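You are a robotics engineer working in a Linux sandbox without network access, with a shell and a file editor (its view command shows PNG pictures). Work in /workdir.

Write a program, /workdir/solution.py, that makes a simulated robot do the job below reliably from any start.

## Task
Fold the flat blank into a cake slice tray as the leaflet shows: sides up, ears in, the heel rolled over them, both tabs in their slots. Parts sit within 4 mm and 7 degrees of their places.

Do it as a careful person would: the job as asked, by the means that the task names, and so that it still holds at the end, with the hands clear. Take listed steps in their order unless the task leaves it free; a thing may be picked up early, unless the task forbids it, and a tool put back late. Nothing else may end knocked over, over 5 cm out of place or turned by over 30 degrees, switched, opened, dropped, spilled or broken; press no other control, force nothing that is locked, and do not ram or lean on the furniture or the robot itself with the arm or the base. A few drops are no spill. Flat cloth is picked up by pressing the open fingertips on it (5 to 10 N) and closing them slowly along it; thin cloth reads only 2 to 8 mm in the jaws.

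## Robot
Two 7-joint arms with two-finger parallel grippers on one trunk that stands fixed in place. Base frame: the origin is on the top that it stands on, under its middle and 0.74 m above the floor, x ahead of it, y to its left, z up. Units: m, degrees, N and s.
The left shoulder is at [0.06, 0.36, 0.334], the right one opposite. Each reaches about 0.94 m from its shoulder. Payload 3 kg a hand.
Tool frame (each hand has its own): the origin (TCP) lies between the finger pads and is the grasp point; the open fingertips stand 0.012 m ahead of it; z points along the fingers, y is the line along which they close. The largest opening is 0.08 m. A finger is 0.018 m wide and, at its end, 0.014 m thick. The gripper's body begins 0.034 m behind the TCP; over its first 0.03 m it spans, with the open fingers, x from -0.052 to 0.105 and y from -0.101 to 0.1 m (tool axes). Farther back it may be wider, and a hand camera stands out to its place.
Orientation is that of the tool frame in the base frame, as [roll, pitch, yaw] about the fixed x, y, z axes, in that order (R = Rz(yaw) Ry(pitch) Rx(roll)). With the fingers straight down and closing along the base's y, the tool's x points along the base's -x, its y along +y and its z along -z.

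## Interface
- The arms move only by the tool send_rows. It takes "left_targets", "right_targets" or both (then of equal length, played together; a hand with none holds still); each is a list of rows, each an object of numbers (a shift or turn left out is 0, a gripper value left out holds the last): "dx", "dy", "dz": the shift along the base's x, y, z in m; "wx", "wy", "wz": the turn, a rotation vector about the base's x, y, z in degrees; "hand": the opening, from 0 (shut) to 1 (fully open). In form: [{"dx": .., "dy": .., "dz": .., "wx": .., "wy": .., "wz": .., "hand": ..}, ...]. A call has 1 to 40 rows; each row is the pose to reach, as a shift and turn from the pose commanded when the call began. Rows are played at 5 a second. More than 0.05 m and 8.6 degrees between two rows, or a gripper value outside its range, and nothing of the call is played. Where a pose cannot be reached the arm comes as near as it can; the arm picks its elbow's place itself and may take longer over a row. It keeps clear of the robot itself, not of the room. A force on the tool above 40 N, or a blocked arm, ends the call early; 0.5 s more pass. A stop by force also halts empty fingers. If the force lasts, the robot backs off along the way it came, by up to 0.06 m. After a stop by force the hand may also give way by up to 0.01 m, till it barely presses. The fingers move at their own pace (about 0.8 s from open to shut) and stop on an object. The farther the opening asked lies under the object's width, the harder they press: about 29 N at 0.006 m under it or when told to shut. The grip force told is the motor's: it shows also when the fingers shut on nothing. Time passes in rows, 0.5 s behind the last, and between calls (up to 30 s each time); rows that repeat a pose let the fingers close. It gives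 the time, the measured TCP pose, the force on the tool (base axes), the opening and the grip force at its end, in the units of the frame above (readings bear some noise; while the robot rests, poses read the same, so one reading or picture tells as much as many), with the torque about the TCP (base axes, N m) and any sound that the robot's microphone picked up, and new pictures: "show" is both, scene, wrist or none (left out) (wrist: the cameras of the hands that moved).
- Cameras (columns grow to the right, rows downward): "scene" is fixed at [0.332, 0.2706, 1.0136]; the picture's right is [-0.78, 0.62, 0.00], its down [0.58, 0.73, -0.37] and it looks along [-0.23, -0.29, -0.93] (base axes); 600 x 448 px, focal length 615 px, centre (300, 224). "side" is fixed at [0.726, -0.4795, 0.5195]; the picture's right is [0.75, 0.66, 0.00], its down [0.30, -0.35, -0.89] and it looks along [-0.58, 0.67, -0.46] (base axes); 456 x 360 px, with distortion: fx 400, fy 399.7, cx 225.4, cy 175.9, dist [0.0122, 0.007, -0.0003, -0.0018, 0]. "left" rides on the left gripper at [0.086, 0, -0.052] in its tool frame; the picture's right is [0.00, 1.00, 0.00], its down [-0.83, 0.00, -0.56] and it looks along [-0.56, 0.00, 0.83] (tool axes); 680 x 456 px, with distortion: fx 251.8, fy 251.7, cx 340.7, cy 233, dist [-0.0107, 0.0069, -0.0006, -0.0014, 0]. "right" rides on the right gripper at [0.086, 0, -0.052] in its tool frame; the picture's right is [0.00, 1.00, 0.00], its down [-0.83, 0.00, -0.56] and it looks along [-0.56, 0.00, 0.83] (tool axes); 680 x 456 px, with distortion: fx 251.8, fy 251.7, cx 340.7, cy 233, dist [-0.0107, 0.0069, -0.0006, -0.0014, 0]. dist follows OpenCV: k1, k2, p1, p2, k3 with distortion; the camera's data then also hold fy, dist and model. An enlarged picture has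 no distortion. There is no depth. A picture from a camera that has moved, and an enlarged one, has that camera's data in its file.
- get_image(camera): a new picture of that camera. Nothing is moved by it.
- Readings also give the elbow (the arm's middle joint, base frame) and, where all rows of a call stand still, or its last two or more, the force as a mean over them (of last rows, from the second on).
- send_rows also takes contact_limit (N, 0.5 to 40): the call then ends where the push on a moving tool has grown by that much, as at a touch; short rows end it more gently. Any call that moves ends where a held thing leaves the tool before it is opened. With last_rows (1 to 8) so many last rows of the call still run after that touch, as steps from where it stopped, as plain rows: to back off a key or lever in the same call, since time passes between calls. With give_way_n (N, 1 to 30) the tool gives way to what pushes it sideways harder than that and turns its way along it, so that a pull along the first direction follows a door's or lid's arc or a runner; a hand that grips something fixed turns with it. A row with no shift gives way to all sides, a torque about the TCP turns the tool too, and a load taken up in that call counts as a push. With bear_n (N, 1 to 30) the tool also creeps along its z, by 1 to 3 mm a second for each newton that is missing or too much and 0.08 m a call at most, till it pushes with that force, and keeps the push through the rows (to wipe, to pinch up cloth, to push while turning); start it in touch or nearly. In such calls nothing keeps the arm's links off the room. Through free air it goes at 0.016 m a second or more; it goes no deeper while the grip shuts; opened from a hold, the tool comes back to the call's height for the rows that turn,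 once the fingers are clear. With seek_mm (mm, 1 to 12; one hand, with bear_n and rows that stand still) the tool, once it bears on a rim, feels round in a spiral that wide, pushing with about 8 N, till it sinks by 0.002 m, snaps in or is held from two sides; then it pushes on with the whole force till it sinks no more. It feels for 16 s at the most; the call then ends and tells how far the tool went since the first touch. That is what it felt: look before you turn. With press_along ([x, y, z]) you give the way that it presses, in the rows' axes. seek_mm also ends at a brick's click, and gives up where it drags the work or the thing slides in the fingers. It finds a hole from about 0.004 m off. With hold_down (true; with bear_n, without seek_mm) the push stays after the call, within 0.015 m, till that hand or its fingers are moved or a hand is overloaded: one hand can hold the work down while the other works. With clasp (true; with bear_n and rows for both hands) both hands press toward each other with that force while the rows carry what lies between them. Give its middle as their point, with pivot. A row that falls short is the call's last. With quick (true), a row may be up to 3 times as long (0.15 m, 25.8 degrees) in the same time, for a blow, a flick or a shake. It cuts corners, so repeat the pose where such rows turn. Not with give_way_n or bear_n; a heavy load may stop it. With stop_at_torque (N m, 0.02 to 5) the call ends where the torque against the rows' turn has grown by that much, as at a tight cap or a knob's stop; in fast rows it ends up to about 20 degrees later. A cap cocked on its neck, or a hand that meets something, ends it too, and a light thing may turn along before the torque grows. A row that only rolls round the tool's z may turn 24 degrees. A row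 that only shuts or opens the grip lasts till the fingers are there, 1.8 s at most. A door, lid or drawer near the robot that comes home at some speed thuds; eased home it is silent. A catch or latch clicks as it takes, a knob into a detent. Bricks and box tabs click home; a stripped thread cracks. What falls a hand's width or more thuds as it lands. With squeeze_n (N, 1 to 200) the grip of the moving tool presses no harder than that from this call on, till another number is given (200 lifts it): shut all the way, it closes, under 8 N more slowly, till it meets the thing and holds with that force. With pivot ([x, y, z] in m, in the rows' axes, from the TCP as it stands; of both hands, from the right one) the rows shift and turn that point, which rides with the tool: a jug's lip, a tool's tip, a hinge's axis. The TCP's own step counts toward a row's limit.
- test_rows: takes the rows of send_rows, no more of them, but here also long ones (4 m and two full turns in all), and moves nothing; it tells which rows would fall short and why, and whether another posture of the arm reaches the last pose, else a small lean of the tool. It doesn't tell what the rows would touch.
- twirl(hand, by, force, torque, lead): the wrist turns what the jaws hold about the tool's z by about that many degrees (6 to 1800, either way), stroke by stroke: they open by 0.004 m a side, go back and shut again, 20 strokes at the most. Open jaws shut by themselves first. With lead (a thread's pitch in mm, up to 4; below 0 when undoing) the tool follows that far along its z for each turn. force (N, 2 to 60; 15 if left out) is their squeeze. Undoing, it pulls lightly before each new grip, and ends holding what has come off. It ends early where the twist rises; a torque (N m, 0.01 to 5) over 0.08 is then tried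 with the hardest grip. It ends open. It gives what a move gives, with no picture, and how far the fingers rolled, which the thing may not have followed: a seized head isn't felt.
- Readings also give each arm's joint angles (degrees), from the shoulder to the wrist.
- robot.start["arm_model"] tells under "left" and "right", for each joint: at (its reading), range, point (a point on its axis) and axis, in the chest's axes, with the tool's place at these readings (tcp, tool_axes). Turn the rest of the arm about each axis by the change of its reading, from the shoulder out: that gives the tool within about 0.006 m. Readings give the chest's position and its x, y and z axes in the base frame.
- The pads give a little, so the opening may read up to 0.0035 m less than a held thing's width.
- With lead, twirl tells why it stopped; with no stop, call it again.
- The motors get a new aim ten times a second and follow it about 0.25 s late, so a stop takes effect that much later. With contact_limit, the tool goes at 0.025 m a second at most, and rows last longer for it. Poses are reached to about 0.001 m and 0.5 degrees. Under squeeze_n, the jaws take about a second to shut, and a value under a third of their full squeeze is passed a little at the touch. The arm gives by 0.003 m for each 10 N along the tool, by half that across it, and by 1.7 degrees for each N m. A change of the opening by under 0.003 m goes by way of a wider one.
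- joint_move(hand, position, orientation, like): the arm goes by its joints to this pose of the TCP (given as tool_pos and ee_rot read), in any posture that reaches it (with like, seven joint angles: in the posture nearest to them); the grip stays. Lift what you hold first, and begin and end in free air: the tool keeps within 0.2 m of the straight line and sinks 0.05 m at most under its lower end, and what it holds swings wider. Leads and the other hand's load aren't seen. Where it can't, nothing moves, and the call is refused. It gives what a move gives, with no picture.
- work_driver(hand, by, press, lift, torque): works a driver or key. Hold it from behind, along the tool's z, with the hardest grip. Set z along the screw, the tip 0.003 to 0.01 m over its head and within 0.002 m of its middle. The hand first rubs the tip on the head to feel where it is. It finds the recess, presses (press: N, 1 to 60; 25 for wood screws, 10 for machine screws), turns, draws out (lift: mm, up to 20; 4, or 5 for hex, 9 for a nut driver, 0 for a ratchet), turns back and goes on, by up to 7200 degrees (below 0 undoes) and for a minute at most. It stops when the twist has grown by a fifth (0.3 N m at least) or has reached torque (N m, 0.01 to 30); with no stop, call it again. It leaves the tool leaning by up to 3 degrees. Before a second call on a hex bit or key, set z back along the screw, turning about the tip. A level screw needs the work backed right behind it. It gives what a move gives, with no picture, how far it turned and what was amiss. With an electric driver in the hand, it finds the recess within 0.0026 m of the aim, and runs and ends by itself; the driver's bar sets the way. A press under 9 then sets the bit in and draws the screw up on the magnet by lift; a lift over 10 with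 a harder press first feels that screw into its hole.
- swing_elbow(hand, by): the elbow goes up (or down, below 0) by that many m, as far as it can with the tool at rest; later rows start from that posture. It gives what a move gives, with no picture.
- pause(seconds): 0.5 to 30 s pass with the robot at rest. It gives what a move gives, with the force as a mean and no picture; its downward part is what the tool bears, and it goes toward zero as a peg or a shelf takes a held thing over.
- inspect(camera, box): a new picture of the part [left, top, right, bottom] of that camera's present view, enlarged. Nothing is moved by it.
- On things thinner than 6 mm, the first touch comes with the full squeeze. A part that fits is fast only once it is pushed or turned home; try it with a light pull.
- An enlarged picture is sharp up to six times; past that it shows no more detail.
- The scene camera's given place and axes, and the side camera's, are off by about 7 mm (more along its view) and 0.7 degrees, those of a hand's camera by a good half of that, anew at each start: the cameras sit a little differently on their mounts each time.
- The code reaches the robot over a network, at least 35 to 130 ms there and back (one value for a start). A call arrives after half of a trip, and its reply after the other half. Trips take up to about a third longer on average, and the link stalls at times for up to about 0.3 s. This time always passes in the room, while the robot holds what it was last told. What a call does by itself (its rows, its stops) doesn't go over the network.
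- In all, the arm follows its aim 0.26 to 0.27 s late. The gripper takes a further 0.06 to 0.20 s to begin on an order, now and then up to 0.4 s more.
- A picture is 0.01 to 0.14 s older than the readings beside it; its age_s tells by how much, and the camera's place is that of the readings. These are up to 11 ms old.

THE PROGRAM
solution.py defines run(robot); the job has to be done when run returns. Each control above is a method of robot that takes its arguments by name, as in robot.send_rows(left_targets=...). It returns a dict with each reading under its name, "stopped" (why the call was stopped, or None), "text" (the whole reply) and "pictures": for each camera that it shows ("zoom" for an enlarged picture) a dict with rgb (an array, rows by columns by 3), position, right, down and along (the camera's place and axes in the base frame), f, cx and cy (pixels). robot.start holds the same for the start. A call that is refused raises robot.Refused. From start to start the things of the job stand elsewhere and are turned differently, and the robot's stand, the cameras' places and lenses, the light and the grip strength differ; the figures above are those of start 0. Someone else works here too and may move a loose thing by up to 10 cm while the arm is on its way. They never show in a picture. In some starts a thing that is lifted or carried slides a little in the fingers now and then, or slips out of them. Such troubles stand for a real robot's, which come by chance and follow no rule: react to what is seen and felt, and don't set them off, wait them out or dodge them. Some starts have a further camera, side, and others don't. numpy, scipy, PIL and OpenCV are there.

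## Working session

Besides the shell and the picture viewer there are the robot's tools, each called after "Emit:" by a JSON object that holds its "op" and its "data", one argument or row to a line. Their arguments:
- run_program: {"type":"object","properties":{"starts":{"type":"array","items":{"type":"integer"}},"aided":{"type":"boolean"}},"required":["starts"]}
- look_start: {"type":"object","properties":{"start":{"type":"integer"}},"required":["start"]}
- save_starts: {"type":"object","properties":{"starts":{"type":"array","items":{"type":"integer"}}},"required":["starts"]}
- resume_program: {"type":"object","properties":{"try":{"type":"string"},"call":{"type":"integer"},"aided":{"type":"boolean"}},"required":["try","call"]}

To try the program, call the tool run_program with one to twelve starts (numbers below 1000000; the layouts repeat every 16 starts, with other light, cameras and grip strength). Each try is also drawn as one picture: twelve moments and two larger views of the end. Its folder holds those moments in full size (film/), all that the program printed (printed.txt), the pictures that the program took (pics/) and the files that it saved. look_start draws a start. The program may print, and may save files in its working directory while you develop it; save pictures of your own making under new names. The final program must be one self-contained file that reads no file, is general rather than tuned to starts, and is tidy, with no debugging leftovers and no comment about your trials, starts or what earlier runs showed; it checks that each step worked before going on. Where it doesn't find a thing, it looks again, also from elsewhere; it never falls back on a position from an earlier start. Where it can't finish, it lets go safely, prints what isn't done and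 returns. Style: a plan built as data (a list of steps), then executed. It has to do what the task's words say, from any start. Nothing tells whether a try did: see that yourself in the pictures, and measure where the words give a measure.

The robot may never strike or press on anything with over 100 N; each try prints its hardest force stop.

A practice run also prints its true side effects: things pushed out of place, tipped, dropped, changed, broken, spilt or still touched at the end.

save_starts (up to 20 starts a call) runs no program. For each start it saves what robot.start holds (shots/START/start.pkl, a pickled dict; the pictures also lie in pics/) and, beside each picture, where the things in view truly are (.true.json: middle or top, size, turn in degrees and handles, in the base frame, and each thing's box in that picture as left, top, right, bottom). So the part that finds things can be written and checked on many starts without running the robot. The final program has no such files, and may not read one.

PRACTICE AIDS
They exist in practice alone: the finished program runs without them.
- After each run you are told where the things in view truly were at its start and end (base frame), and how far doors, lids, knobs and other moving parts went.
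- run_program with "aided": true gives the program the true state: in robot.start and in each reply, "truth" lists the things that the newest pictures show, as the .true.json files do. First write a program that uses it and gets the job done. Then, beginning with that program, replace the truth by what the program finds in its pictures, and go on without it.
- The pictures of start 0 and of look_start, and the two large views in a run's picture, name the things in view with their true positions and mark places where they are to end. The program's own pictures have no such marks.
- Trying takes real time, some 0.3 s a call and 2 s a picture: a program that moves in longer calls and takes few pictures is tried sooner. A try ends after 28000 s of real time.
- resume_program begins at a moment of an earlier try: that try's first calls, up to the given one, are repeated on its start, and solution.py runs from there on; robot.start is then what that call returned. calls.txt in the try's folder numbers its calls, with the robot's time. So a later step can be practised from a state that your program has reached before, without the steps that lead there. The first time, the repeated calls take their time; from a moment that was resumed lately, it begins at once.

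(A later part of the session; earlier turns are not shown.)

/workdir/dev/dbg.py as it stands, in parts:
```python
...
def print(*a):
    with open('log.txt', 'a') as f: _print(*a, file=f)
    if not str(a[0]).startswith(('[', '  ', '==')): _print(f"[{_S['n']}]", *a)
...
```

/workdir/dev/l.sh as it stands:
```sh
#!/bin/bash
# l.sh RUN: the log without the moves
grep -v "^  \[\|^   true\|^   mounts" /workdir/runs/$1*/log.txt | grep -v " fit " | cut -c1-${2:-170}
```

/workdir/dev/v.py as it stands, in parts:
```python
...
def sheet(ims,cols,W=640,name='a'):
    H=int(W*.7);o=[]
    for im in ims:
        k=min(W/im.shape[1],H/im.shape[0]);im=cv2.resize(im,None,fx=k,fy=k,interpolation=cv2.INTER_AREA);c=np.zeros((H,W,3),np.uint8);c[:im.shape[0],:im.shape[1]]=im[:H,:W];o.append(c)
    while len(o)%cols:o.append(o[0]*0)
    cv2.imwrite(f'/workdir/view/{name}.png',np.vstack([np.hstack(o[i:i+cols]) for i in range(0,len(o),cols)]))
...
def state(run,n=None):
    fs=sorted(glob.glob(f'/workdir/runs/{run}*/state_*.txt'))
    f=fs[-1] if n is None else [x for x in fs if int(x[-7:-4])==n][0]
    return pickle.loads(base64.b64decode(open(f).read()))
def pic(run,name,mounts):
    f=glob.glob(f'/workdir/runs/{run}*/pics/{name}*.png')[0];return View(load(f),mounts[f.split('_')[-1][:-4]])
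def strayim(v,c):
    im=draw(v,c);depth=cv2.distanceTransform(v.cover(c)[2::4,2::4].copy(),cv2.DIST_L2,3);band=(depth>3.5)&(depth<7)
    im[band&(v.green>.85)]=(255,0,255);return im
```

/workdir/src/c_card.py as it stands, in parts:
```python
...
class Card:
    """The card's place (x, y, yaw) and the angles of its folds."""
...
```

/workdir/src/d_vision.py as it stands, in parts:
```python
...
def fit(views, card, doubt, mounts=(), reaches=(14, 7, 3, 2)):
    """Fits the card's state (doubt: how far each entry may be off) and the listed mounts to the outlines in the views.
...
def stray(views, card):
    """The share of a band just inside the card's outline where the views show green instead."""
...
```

```bash
cd /workdir; dev/l.sh 058_start1 | tail -12; dev/l.sh 058_start5 | tail -10; sed -n '/== .* raise the heel/,/not where/p' runs/058_start3/log.txt | cut -c1-190 | head -40
```

```text
== [77] fold the right side up t 185
[77] setup R of 1: ease 19 merit 15 [ 0.257 -0.243] 128 tip left -90 way 7 [[24, 12, 42, 149, -21, 24, 51], [39, 14, -22, 159, -148, -9, -52]] t 185
== [109] turn the left ear in t 242
[109] setup ears of 1: None t 242
[109] setup ears of 30133: ease 11 merit 9 [ 0.25  -0.132] -70 tip right -90 way 1 [[56, 13, -55, 151, -153, -24, 47], [76, 12, -7, 144, 4, 24, 86]] t 254
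turn the left ear in: no hand can move the card from where it lies
[112] leaflet [ 0.344 -0.003] 15 score 0.74
== [114] turn the left ear in t 266
[114] setup ears of 1: None t 266
[114] setup ears of 30133: ease 11 merit 9 [ 0.25  -0.132] -70 tip right -90 way 1 [[56, 13, -55, 151, -153, -24, 47], [76, 12, -7, 144, 4, 24, 86]] t 279
turn the left ear in: no hand can move the card from where it lies
not done: turn the left ear in; turn the right ear in; raise the heel wall; roll the heel over the ears; press the tabs into their slots; let go and see that the tray hol
== [156] turn the left ear in t 325
[156] setup ears of 1: None t 325
[156] setup ears of 30133: ease 17 merit 10 [0.281 0.077] 50 tip left 90 way 0 [[-8, 1, 27, 161, -1, 18, -109], [94, 9, -27, 150, 11, 22, 97]] t 339
turn the left ear in: no hand can move the card from where it lies
[159] leaflet [ 0.317 -0.105] -13 score 0.69
== [161] turn the left ear in t 349
[161] setup ears of 1: None t 349
[161] setup ears of 30133: ease 17 merit 10 [0.281 0.077] 50 tip left 90 way 0 [[-8, 1, 27, 161, -1, 18, -109], [94, 9, -27, 150, 11, 22, 97]] t 363
turn the left ear in: no hand can move the card from where it lies
not done: turn the left ear in; turn the right ear in; raise the heel wall; roll the heel over the ears; press the tabs into their slots; let go and see that the tray hol
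== [138] raise the heel wall t 374
[138] setup heel of 1: ease 7 merit 5 [ 0.303 -0.01 ] 100 tip left 90 way 0 [[30, 13, 0, 167, -51, 0, 1], [18, -10, 31, 161, 11, 29, 29]] t 374
[138] setup heel of 30133: ease 11 merit 9 [0.325 0.05 ] 100 tip left 90 way 0 [[73, 12, -55, 152, -154, -23, 95], [110, 0, -60, 150, 0, 30, 40]] t 394
  [139] send l n1 p 164.3 -0.8 14.3 F 0.1 -0.9 3.4 g 17.3/9
  [140] send l n8 p 220.1 -31.3 14.4 F 1.4 -0.6 3.1 g 17.3/8
[140] setup heel of 1: ease 11 merit 3 [0.324 0.05 ] 100 tip left 90 way 0 [[73, 12, -55, 152, -154, -23, 95], [110, -1, -60, 150, -1, 30, 41]] t 412
  [141] send l n1 p 165.0 0.2 20.2 F -1.0 -0.2 -0.8 g 17.3/10
  [142] send l n5 p 164.8 0.6 20.0 F -0.5 1.1 0.0 g 79.8/0
  [143] send l n2 p 198.8 -1.4 20.9 F 0.5 -1.5 0.9 g 79.8/0
  [144] join l n0 p 215.2 -87.5 39.8 F -0.2 -0.1 0.5 g 79.8/0 q [29, 12, -27, 163, -73, -4, 0] dq 1
  [145] join l n0 p 196.1 -147.5 88.9 F -0.1 -0.3 0.7 g 79.8/0 q [44, 11, -43, 151, -107, -8, 37] dq 2
  [146] join l n0 p 200.2 0.5 89.9 F -0.0 0.4 1.0 g 79.8/0 q [76, 13, -59, 152, -151, -24, 91] dq 4
  [147] join r n0 p -80.1 -0.5 140.4 F -0.2 -0.4 -1.0 g 80.0/0 q [108, -1, -58, 150, -1, 30, 41] dq 2
[149] fit 0.3258 0.0472 99.0 moved [-2.885 -0.856] -0.8 folds [54 63 86 90 0 0 0] agree 0.90 [ 0 248 192 72 40 168 12 164] stray 0.09 doubt 0.2 0.3 0.1 | err 0.2 -3.3 -0.0 true [59 59 87 85 
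[149] find_card [ 0.327  0.044 98.667] score 0.35
[149] fit 0.3258 0.0468 99.0 moved [2.944 0.327] 0.3 folds [54 62 86 90 0 0 0] agree 0.93 [ 0 224 208 88 40 172 12 188] stray 0.10 doubt 0.2 0.4 0.1 | err -0.2 -3.1 0.0 true [59 59 87 85 1 0
[149] fit 0.3258 0.0472 99.0 moved [3.285 0.27 ] 0.3 folds [54 62 87 0 0 0 0] agree 0.87 [ 0 232 188 80 0 156 12 204] stray 0.11 doubt 0.2 0.4 0.1 | err 0.1 -3.2 -0.0 true [59 59 87 85 1 0 0
[149] fit 0.3258 0.0472 99.0 moved [3.337 0.281] 0.3 folds [55 63 85 30 0 0 0] agree 0.86 [ 0 244 188 88 0 132 12 192] stray 0.11 doubt 0.2 0.4 0.1 | err 0.2 -3.2 -0.0 true [59 59 87 85 1 0 
[149] fit 0.3258 0.0470 99.0 moved [3.113 0.285] 0.3 folds [54 62 86 63 0 0 0] agree 0.88 [ 0 232 192 84 4 148 12 212] stray 0.11 doubt 0.2 0.4 0.1 | err -0.1 -3.1 0.0 true [59 59 87 85 1 0 
[149] fit 0.3258 0.0469 99.0 moved [3.043 0.274] 0.3 folds [54 62 86 90 0 0 0] agree 0.95 [ 0 232 204 84 40 168 12 208] stray 0.10 doubt 0.2 0.3 0.1 | err -0.1 -3.1 0.0 true [59 59 87 85 1 0
[149] find_card [ 0.321  0.046 98.667] score 0.24
[149] fit 0.3258 0.0472 98.9 moved [ 0.444 -5.386] 0.3 folds [54 63 87 90 0 0 0] agree 0.90 [ 0 248 192 76 40 164 12 172] stray 0.09 doubt 0.2 0.3 0.1 | err 0.2 -3.3 -0.1 true [59 59 87 85 1
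[149] fit 0.3258 0.0470 99.0 moved [ 0.253 -5.353] 0.3 folds [55 62 85 0 0 0 0] agree 0.86 [ 0 228 192 88 0 148 12 192] stray 0.11 doubt 0.2 0.4 0.1 | err -0.0 -3.1 0.0 true [59 59 87 85 1 0
[149] fit 0.3257 0.0472 99.0 moved [ 0.461 -5.327] 0.3 folds [55 62 85 30 0 0 0] agree 0.84 [ 0 252 188 84 0 136 12 164] stray 0.11 doubt 0.2 0.4 0.1 | err 0.2 -3.1 0.0 true [59 59 87 85 1 0
[149] fit 0.3258 0.0472 99.0 moved [ 0.472 -5.358] 0.3 folds [54 63 87 64 0 0 0] agree 0.85 [ 0 244 200 76 4 148 12 164] stray 0.11 doubt 0.2 0.4 0.1 | err 0.2 -3.2 -0.0 true [59 59 87 85 1 
[149] fit 0.3258 0.0472 99.0 moved [ 0.375 -5.375] 0.3 folds [54 63 86 91 0 0 0] agree 0.92 [ 0 240 192 84 40 172 12 184] stray 0.10 doubt 0.2 0.3 0.1 | err 0.1 -3.2 -0.0 true [59 59 87 85 1
raise the heel wall: the card is not where it was
== [162] raise the heel wall t 451
[162] setup heel of 1: ease 11 merit 9 [0.323 0.046] 99 tip left 90 way 0 [[74, 12, -55, 152, -154, -23, 95], [16, -1, 34, 151, 1, 30, 40]] t 451
[162] setup heel of 30133: ease 11 merit 9 [0.323 0.046] 99 tip left 90 way 0 [[74, 12, -55, 152, -154, -23, 95], [16, -1, 34, 151, 1, 30, 40]] t 467
[162] setup heel of 1: ease 11 merit 9 [0.323 0.046] 99 tip left 90 way 0 [[74, 12, -55, 152, -154, -23, 95], [16, -1, 34, 151, 1, 30, 40]] t 467
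  [163] join l n0 p -15.1 -56.7 171.8 F -0.5 -0.4 0.6 g 79.8/0 q [76, -6, -34, 154, -58, 18, 93] dq 6
  [164] join l n0 p 32.4 -43.1 124.4 F -0.1 0.6 -0.5 g 79.8/0 q [78, 3, -48, 153, -107, -3, 94] dq 0
  [165] join l n0 p 199.9 0.5 90.1 F -0.4 0.6 0.3 g 79.8/0 q [76, 13, -57, 152, -151, -24, 92] dq 3
  [166] join r n0 p -80.4 -0.1 140.1 F 0.6 -0.2 0.5 g 80.0/0 q [16, -1, 34, 151, 1, 30, 40] dq 1
[168] fit 0.3256 0.0471 99.1 moved [ 0.907 -2.487] -0.2 folds [55 62 85 82 0 0 0] agree 0.92 [ 0 256 172 84 48 164 8 184] stray 0.09 doubt 0.2 0.3 0.1 | err 0.0 -2.8 0.1 true [59 59 87 85 1 
[168] find_card [ 0.326  0.046 98.667] score 0.34
[168] fit 0.3256 0.0467 99.1 moved [0.705 0.553] 0.5 folds [55 62 85 85 0 0 0] agree 0.90 [ 0 220 200 88 32 156 8 192] stray 0.10 doubt 0.2 0.3 0.1 | err -0.3 -2.7 0.1 true [59 59 87 85 1 0 
[168] fit 0.3256 0.0467 99.1 moved [0.676 0.555] 0.5 folds [55 62 85 0 0 0 0] agree 0.86 [ 0 240 200 92 0 140 12 176] stray 0.11 doubt 0.2 0.4 0.1 | err -0.3 -2.7 0.1 true [59 59 87 85 1 0 0
[168] fit 0.3256 0.0468 99.2 moved [0.798 0.571] 0.5 folds [55 62 85 30 0 0 0] agree 0.84 [ 0 240 168 92 0 128 8 200] stray 0.11 doubt 0.2 0.4 0.1 | err -0.2 -2.6 0.2 true [59 59 87 85 1 0 0
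```

```bash
cd /workdir; grep mounts runs/058*/log.txt | cut -c1-250; ls runs/058_start3/pics | grep png | tail -9 | tr '\n' ' '; ls runs/058_start0/pics | grep png | sed -n 7,16p | tr '\n' ' '
cat > /tmp/s.py <<'E'
exec(open('/workdir/dev/v.py').read())
st=state('058_start3');ims=[]
c=Card([.3256,.0471,99.1],[55,62,85,82,0,0,0])
for f in sorted(glob.glob('runs/058_start3/pics/*.png'))[-2:]:
    v=pic('058_start3',os.path.basename(f)[:-4],st['mounts']);ims.append(strayim(v,c));c1,d,a=fit([v],c,np.r_[.01,.01,4,15,15,5,5,.001,.001,.001]);print(f,c1.state,a.sum(),stray([v],c1))
st=state('058_start0');c=Card([.1535,.1059,297.9])
fs=[f for f in sorted(glob.glob('runs/058_start0/pics/*.png')) if ('left' in f or 'right' in f) and '/000' not in f]
for f in fs[6:8]:
    v=pic('058_start0',os.path.basename(f)[:-4],st['mounts']);ims.append(strayim(v,c))
sheet(ims,2,800)
E
python3 /tmp/s.py
```

```text
runs/058_start0/log.txt:   mounts {'scene': [0.07, -0.21, -2.24, 0.0, 0.01, -0.5], 'right': [1.5, -1.0, 1.47, 0.12, 0.5, -0.42], 'left': [-0.94, -0.21, 3.32, -0.36, 0.78, -0.47], 'side': [3.21, 2.88, -0.15, -0.14, -0.07, -0.67]}
runs/058_start1/log.txt:   mounts {'scene': [3.34, -2.18, -0.49, 0.36, 0.57, -0.01], 'right': [2.8, -2.42, -6.06, 0.22, -0.12, -0.24], 'left': [1.5, -3.83, -13.25, 0.52, 0.18, -0.06], 'side': [0.06, 0.85, -3.63, 0.28, -0.14, -0.1]}
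runs/058_start3/log.txt:   mounts {'scene': [-2.64, -1.0, 0.09, 0.2, -0.37, 0.35], 'right': [3.02, 2.6, 3.25, -0.17, 0.16, 0.34], 'left': [1.48, -2.56, 2.66, 0.49, 0.02, 0.17], 'side': [0.2, -0.12, -0.24, -0.01, 0.04, 0.09]}
runs/058_start5/log.txt:   mounts {'scene': [-0.45, 0.51, 0.0, -0.09, -0.08, -0.01], 'right': [-6.41, 1.08, 3.15, -0.01, 0.22, -0.64], 'left': [-0.71, -1.59, -3.81, 0.03, -0.33, -0.4], 'side': [4.61, -1.92, 1.04, 0.16, 0.08, -0.26]}
176_scene.png 177_side.png 178_left.png 179_right.png 183_scene.png 184_side.png 188_left.png 194_right.png 195_left.png 009_left.png 011_left.png 015_left.png 020_right.png 023_right.png 025_right.png 026_scene.png 027_side.png 030_right.png 032_scene.png runs/058_start3/pics/194_right.png [ 0.326  0.047 99.02  58.942 59.132 85.133 81.781  0.     0.     0.   ] 0.636 0.0
runs/058_start3/pics/195_left.png [ 0.323  0.046 99.268 58.005 58.73  84.637 83.538  0.     0.     0.   ] 0.512 0.0
```

View /workdir/view/a.png

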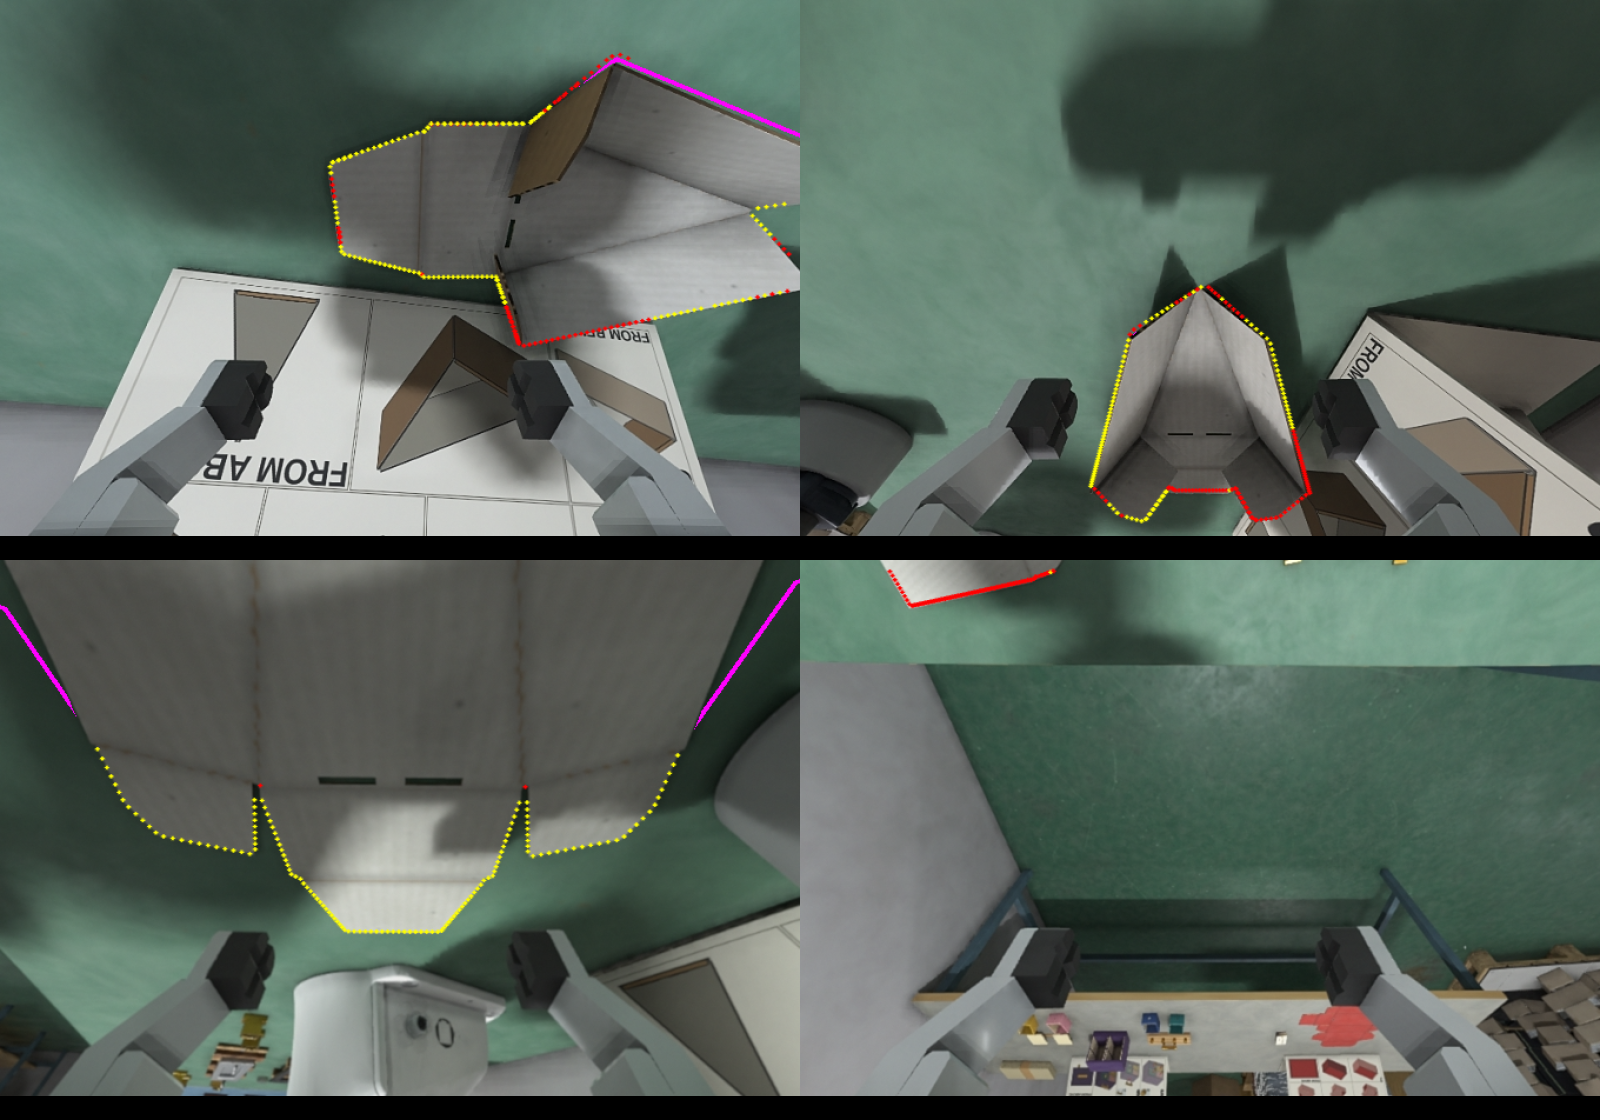

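```bash
cd /workdir; wc -l src/*.py dev/*; cat src/a_geometry.py src/b_arm.py
```

```text
    92 src/a_geometry.py
   187 src/b_arm.py
    88 src/c_card.py
   175 src/d_vision.py
    98 src/e_hands.py
   201 src/f_plan.py
   142 src/g_rig.py
   504 src/h_job.py
   103 dev/arm.py
     9 dev/base.py
     2 dev/build.sh
    87 dev/dbg.py
    37 dev/dry.py
    18 dev/e1.py
    27 dev/e10.py
    25 dev/e11.py
    12 dev/e12.py
    20 dev/e13.py
    35 dev/e14.py
    10 dev/e15.py
    31 dev/e16.py
    14 dev/e17.py
    21 dev/e2.py
    25 dev/e20.py
    32 dev/e21.py
    17 dev/e22.py
     3 dev/e23.py
    24 dev/e3.py
    31 dev/e4.py
    14 dev/e5.py
    15 dev/e6.py
     8 dev/e7.py
    16 dev/e8.py
    23 dev/e9.py
    32 dev/geo.py
    31 dev/kin.py
     3 dev/l.sh
    92 dev/lib.py
    23 dev/m.py
     2 dev/mk.sh
     1 dev/model12.py
     1 dev/once.py
     8 dev/ov.py
     2 dev/p.sh
    14 dev/rect.py
     5 dev/res.sh
    22 dev/st1.py
    23 dev/st2.py
    13 dev/st3.py
    15 dev/st4.py
    15 dev/st5.py
    24 dev/st6.py
    40 dev/st7.py
    13 dev/st8.py
    18 dev/st9.py
    35 dev/study.py
    16 dev/top.py
     1 dev/twice.py
    27 dev/v.py
    73 dev/x.py
    11 dev/x1.py
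     5 dev/xp.sh
  2711 total
"""Folds the flat blank into a cake slice tray.

One hand holds the card down while the other lifts and creases each side. Then the tip hand pinches both
sides upright, and the heel hand turns the ears in, rolls the heel over them and presses the tabs home.
The blank's frame: origin in the middle of the heel crease, u toward the tip, v to the left, z up.
"""
import itertools
import re

import cv2
import numpy as np
from scipy.sparse import coo_matrix
from scipy.sparse.csgraph import dijkstra
from scipy.spatial.transform import Rotation

HANDS = ('left', 'right')
OTHER = {'left': 'right', 'right': 'left'}
X, Y, Z = np.eye(3)


class Trouble(Exception):
    """A step did not come out as it should."""


class NoWay(Trouble):
    """A move could not be begun."""


# ---------------------------------------------------------------- poses

def unit(v):
    return np.asarray(v, float) / np.linalg.norm(v)


def rot(axis, degrees):
    return Rotation.from_rotvec(unit(axis) * np.radians(degrees)).as_matrix()


def pose(p, R=np.eye(3)):
    T = np.eye(4)
    T[:3, :3], T[:3, 3] = R, p
    return T


def flat(x, y, yaw):
    """One pose on the table, or many."""
    T = np.zeros(np.shape(x) + (4, 4)) + np.eye(4)
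    c, s = np.cos(np.radians(yaw)), np.sin(np.radians(yaw))
    T[..., 0, 0], T[..., 0, 1], T[..., 1, 0], T[..., 1, 1], T[..., 0, 3], T[..., 1, 3] = c, -s, s, c, x, y
    return T


def grid(*ranges):
    return np.stack(np.meshgrid(*ranges, indexing='ij'), axis=-1).reshape(-1, len(ranges))


def yaw_of(T):
    return np.degrees(np.arctan2(T[..., 1, 0], T[..., 0, 0]))


def about(point, axis, degrees):
    R = rot(axis, degrees)
    return pose(point - R @ point, R)


def shifted(T, d):
    return pose(d) @ T


def moved(T, points):
    """Points (n, 3) carried by one pose or by each of many."""
    return points @ np.swapaxes(T[..., :3, :3], -1, -2) + T[..., None, :3, 3]


def turn_between(A, B):
    return Rotation.from_matrix(B[:3, :3] @ A[:3, :3].T).as_rotvec()


def distance(A, B):
    return np.linalg.norm(A[:3, 3] - B[:3, 3]), np.degrees(np.linalg.norm(turn_between(A, B)))


def dense(poses, step=.03, turn=8):
    """The straight way through the poses, in steps of at most that length and turn."""
    way = [poses[0]]
    for A, B in zip(poses, poses[1:]):
        d, a = distance(A, B)
        n = max(1, int(np.ceil(max(d / step, a / turn) - 1e-9)))
        way += [pose(A[:3, 3] + (B - A)[:3, 3] * i / n, Rotation.from_rotvec(turn_between(A, B) * i / n).as_matrix() @ A[:3, :3])
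                for i in range(1, n + 1)]
    return way


# ---------------------------------------------------------------- the arms and the room

def chain(*capsules):
    """Spheres (x, y, z, r) along capsules (one end, other end, r)."""
    spheres = []
    for a, b, r in capsules:
        n = int(np.ceil(np.linalg.norm(np.subtract(b, a)) / r)) + 1
        spheres += [[*p, r] for p in np.linspace(a, b, n)]
    return np.array(spheres)


def placed(T, spheres):
    P = moved(T, spheres[:, :3])
    return np.concatenate([P, np.broadcast_to(spheres[:, 3:], P.shape[:-1] + (1,))], axis=-1)


def apart(A, B):
    """Least distance between two sets of spheres, for each leading index."""
    a, b = A[..., :3], B[..., :3]
    square = (a * a).sum(-1)[..., :, None] + (b * b).sum(-1)[..., None, :] - 2 * a @ np.swapaxes(b, -1, -2)
    return (np.sqrt(np.maximum(square, 0)) - A[..., :, None, 3] - B[..., None, :, 3]).min(axis=(-1, -2))


def off_capsules(spheres, capsules):
    least = np.inf
    for a, b, r in capsules:
        d, e = spheres[..., :3] - a, np.subtract(b, a)
        d = d - np.clip(d @ e / (e @ e), 0, 1)[..., None] * e
        least = np.minimum(least, (np.sqrt((d * d).sum(-1)) - spheres[..., 3]).min(-1) - r)
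    return least


HAND = chain(((0, 0, -.15), (0, 0, -.135), .045), ((0, -.07, -.128), (0, .07, -.128), .025),
             ((0, -.082, -.056), (0, .082, -.056), .023), ((0, -.08, -.09), (0, .08, -.09), .025),
             ((-.036, 0, -.06), (-.036, 0, -.072), .02), ((.045, 0, -.088), (.06, 0, -.082), .015),
             ((.089, 0, -.069), (.089, 0, -.069), .02), ((0, -.045, -.005), (0, .045, -.005), .016))
POLE = (((0, 0, .01), (0, 0, .04), .05), ((-.07, 0, .1), (.05, 0, .1), .03), ((-.08, 0, .09), (-.08, 0, .1), .036),
        ((0, 0, .1), (-.18, 0, .85), .022), ((-.12, 0, .88), (-.08, 0, .88), .06))


class Arm:
    """Kinematics and outline of one arm; q is an array (..., 7) of joint angles in radians."""

    def __init__(self, model, chest, hand):
        self.at = np.radians(model['at'])
        self.lo, self.hi = np.radians(np.array(model['range']).T)
        self.points = np.array(model['point']) + chest
        self.axes = np.array([unit(a) for a in model['axis']])
        self.skew = np.cross(np.eye(3), self.axes[:, None])
        self.tool = pose(np.array(model['tcp']) + chest, Rotation.from_matrix(np.array(model['tool_axes']).T).as_matrix())
        s, (x, y, _) = -1 if hand == 'left' else 1, self.points[0]
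        upright = {1: chain(((0, -.065, 0), (0, .065, 0), .06), ((0, 0, .06), (0, 0, .22), .06)),
                   2: chain(((.04, .015 * s, .27), (.0825, .03 * s, .316), .06)),
                   3: chain(((.0825, -.06, .316), (.0825, .06, .316), .055), ((.055, -.02 * s, .35), (0, 0, .42), .056)),
                   4: chain(((0, .01 * s, .48), (0, .01 * s, .48), .056), ((0, .04 * s, .52), (0, .08 * s, .59), .038),
                            ((0, .085 * s, .62), (0, .08 * s, .7), .046)),
                   5: chain(((0, .04 * s, .7), (0, 0, .7), .05), ((-.044, 0, .7), (-.044, 0, .7), .048),
                            ((-.088, 0, .675), (-.088, 0, .76), .046))}
        zero = self.links(np.zeros(7))
        self.parts = {k: placed(np.linalg.inv(zero[k]) @ pose(self.points[0]), S) for k, S in upright.items()}
        self.parts[6] = placed(self.tool, HAND)
        self.upper, self.wrist = (sum(len(self.parts[k]) for k in range(1, last)) for last in (3, 5))
        self.stand = (((x - .08, y, -.04), (x - .02, y, -.04), .094), ((x - .04, y, .06), (x, y, .06), .075),
                      ((x, y, .08), (x, y, .3), .068))
        self.foot = (((x, y, 0), (x, y, .1), .118),)                # the robot lets no hand come nearer than this
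        self.shoulder = (((x, y - .065, .334), (x, y + .065, .334), .06),)
        self.inward = unit([.5, s, 0])
        self.library = self.gather()
        self.parked = self.solve(np.radians([[0, -30, 0, 130, 0, 70, 0]]), pose([.4, y, .47], rot(Y, 180)), 30)[0][0]

    def links(self, q):
        d = (q - self.at)[..., None, None]
        R = np.eye(3) + np.sin(d) * self.skew + (1 - np.cos(d)) * (self.skew @ self.skew)
        E = np.zeros(q.shape + (4, 4))
        E[..., :3, :3], E[..., 3, 3] = R, 1
        E[..., :3, 3] = self.points - (R @ self.points[..., None])[..., 0]
        for i in range(1, 7):
            E[..., i, :, :] = E[..., i - 1, :, :] @ E[..., i, :, :]
        return E

    def place(self, q):
        return self.links(q)[..., 6, :, :] @ self.tool

    def spheres(self, q):
        E = self.links(q)
        return np.concatenate([placed(E[..., k, :, :], S) for k, S in self.parts.items()], axis=-2)

    def margin(self, q):
        return np.degrees(np.minimum(q - self.lo, self.hi - q).min(axis=-1))

    def solve(self, q, T, rounds=6):
        """The least joint motion from each q (n, 7) to its pose T, as the rows move the arm, and whether it gets there."""
        q, T = q.copy(), np.broadcast_to(T, (len(q), 4, 4))
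        busy = np.arange(len(q))
        for i in range(rounds + 1):
            if not len(busy):
                break
            E = self.links(q[busy])
            C = E[:, 6] @ self.tool
            turn = Rotation.from_matrix(T[busy, :3, :3] @ C[:, :3, :3].transpose(0, 2, 1)).as_rotvec()
            e = np.c_[T[busy, :3, 3] - C[:, :3, 3], turn]
            off = np.linalg.norm(e, axis=1) > 5e-4
            busy, E, C, e = busy[off], E[off], C[off], e[off]
            if i < rounds:
                a = (E[..., :3, :3] @ self.axes[..., None])[..., 0]
                p = (E[..., :3, :3] @ self.points[..., None])[..., 0] + E[..., :3, 3]
                J = np.concatenate([np.cross(a, C[:, None, :3, 3] - p), a], axis=2)
                d = (J @ np.linalg.solve(J.transpose(0, 2, 1) @ J + 1e-5 * np.eye(6), e[..., None]))[..., 0]
                d *= np.minimum(1, .4 / (np.abs(d).max(axis=1, keepdims=True) + 1e-9))
                q[busy] = np.clip(q[busy] + d, self.lo, self.hi)
        return q, ~np.isin(np.arange(len(q)), busy)

    def gather(self):
        """Clearly different postures with the fingers down near the table, for each distance from the shoulder."""
        library, random = {}, np.random.default_rng(0)
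        for d in (.17, .2, .23, .26, .29, .33, .4, .48, .58):
            T = pose(self.points[0] * [1, 1, 0] + self.inward * d + .03 * Z, rot(X, 180))
            seeds = self.lo + (self.hi - self.lo) * random.uniform(.05, .95, (700, 7))
            q, there = self.solve(np.r_[seeds, seeds], np.repeat([T, T @ flat(0, 0, 180)], len(seeds), axis=0), 30)
            q, found = q[there & (q[:, 1] > 0)], []
            ease = np.minimum(q - self.lo, self.hi - q)[:, 1:6].min(axis=1)
            for p in q[np.argsort(-ease)][:np.sum(ease > .05)]:
                if all(np.abs(p - other)[1:6].max() > .3 for other in found):
                    found.append(p)
            library[d] = np.array(found).reshape(-1, 7)
        return library

    def postures(self, T):
        """Postures that reach the poses T (n, 4, 4): for each the index of its pose, and the postures."""
        def bearing(T):
            d = T[..., :3, 3] - self.points[0]
            return np.arctan2(d[..., 1], d[..., 0])

        radii = np.array(list(self.library))
        nearest = np.abs(np.linalg.norm((T[:, :3, 3] - self.points[0])[:, :2], axis=1)[:, None] - radii).argmin(axis=1)
        owner = np.concatenate([[i] * len(self.library[radii[k]]) for i, k in enumerate(nearest)]).astype(int)
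        q = np.vstack([self.library[radii[k]] for k in nearest])
        q[:, 0] += (bearing(T[owner]) - bearing(self.place(q))) * self.axes[0, 2]
        q[:, 6] -= np.radians(yaw_of(T[owner]) - yaw_of(self.place(q))) * np.sign(self.axes[6] @ self.tool[:3, 2])
        q[:, [0, 6]] = (q[:, [0, 6]] + np.pi) % (2 * np.pi) - np.pi
        within = self.margin(q) > -5
        q, there = self.solve(q[within], T[owner[within]])
        return owner[within][there], q[there]


class Room:
    """What the arms and the card have to keep clear of."""

    LEAFLET = (.21, .193, .265, np.radians(30))     # half width, depth, height, lean
    SIDE, REAR, FRONT = .5, -.2, .52                # walls may stand this near

    def __init__(self, arms):
        self.arms = arms
        self.leaflet = None                         # the middle of its front edge, x pointing behind it
        self.table = [-.04, .12]                    # the table reaches at least from and to these x

    def note_on_table(self, P):
        self.table = [min(self.table[0], P[:, 0].min()), max(self.table[1], P[:, 0].max())]

    def on_table(self, P):
        return np.minimum(P[..., 0] - self.table[0], self.table[1] - P[..., 0]).min(-1)

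    def off_leaflet(self, S):
        half, depth, height, lean = self.LEAFLET
        if self.leaflet is None:
            return (S[..., 2] - S[..., 3]).min(-1) - height
        P = (S[..., :3] - self.leaflet[:3, 3]) @ self.leaflet[:3, :3]
        face = np.maximum(P @ [-np.cos(lean), 0, np.sin(lean)], np.maximum(P[..., 2] - height, P[..., 0] - depth))
        side = np.abs(P[..., 1]) - half
        return (np.where((face > 0) & (side > 0), np.hypot(face, side), np.maximum(face, side)) - S[..., 3]).min(-1) - .003

    def gaps(self, S, hand=None):
        """Distances from the spheres of that whole arm, of either hand (True) or of the card to the leaflet, the walls and the robot."""
        x, y, _, r = np.moveaxis(S[..., 4 * (hand in HANDS):, :], -1, 0)
        walls = (np.min([x - self.REAR, max(self.FRONT, self.table[1]) - x, self.SIDE - np.abs(y)], axis=0) - r).min(-1)
        robot = off_capsules(S, POLE)
        for name, arm in self.arms.items():
            if name == hand:
                robot = np.min([robot, off_capsules(S[..., arm.upper:, :], arm.stand + arm.foot),
                                apart(S[..., :arm.upper, :], S[..., arm.wrist:, :])], axis=0)
            else:
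                robot = np.minimum(robot, off_capsules(S, arm.stand + (arm.foot + arm.shoulder if hand else ())))
        return [self.off_leaflet(S), walls, robot]

    def clear(self, S, hand=None):
        return np.min(self.gaps(S, hand), axis=0)
```

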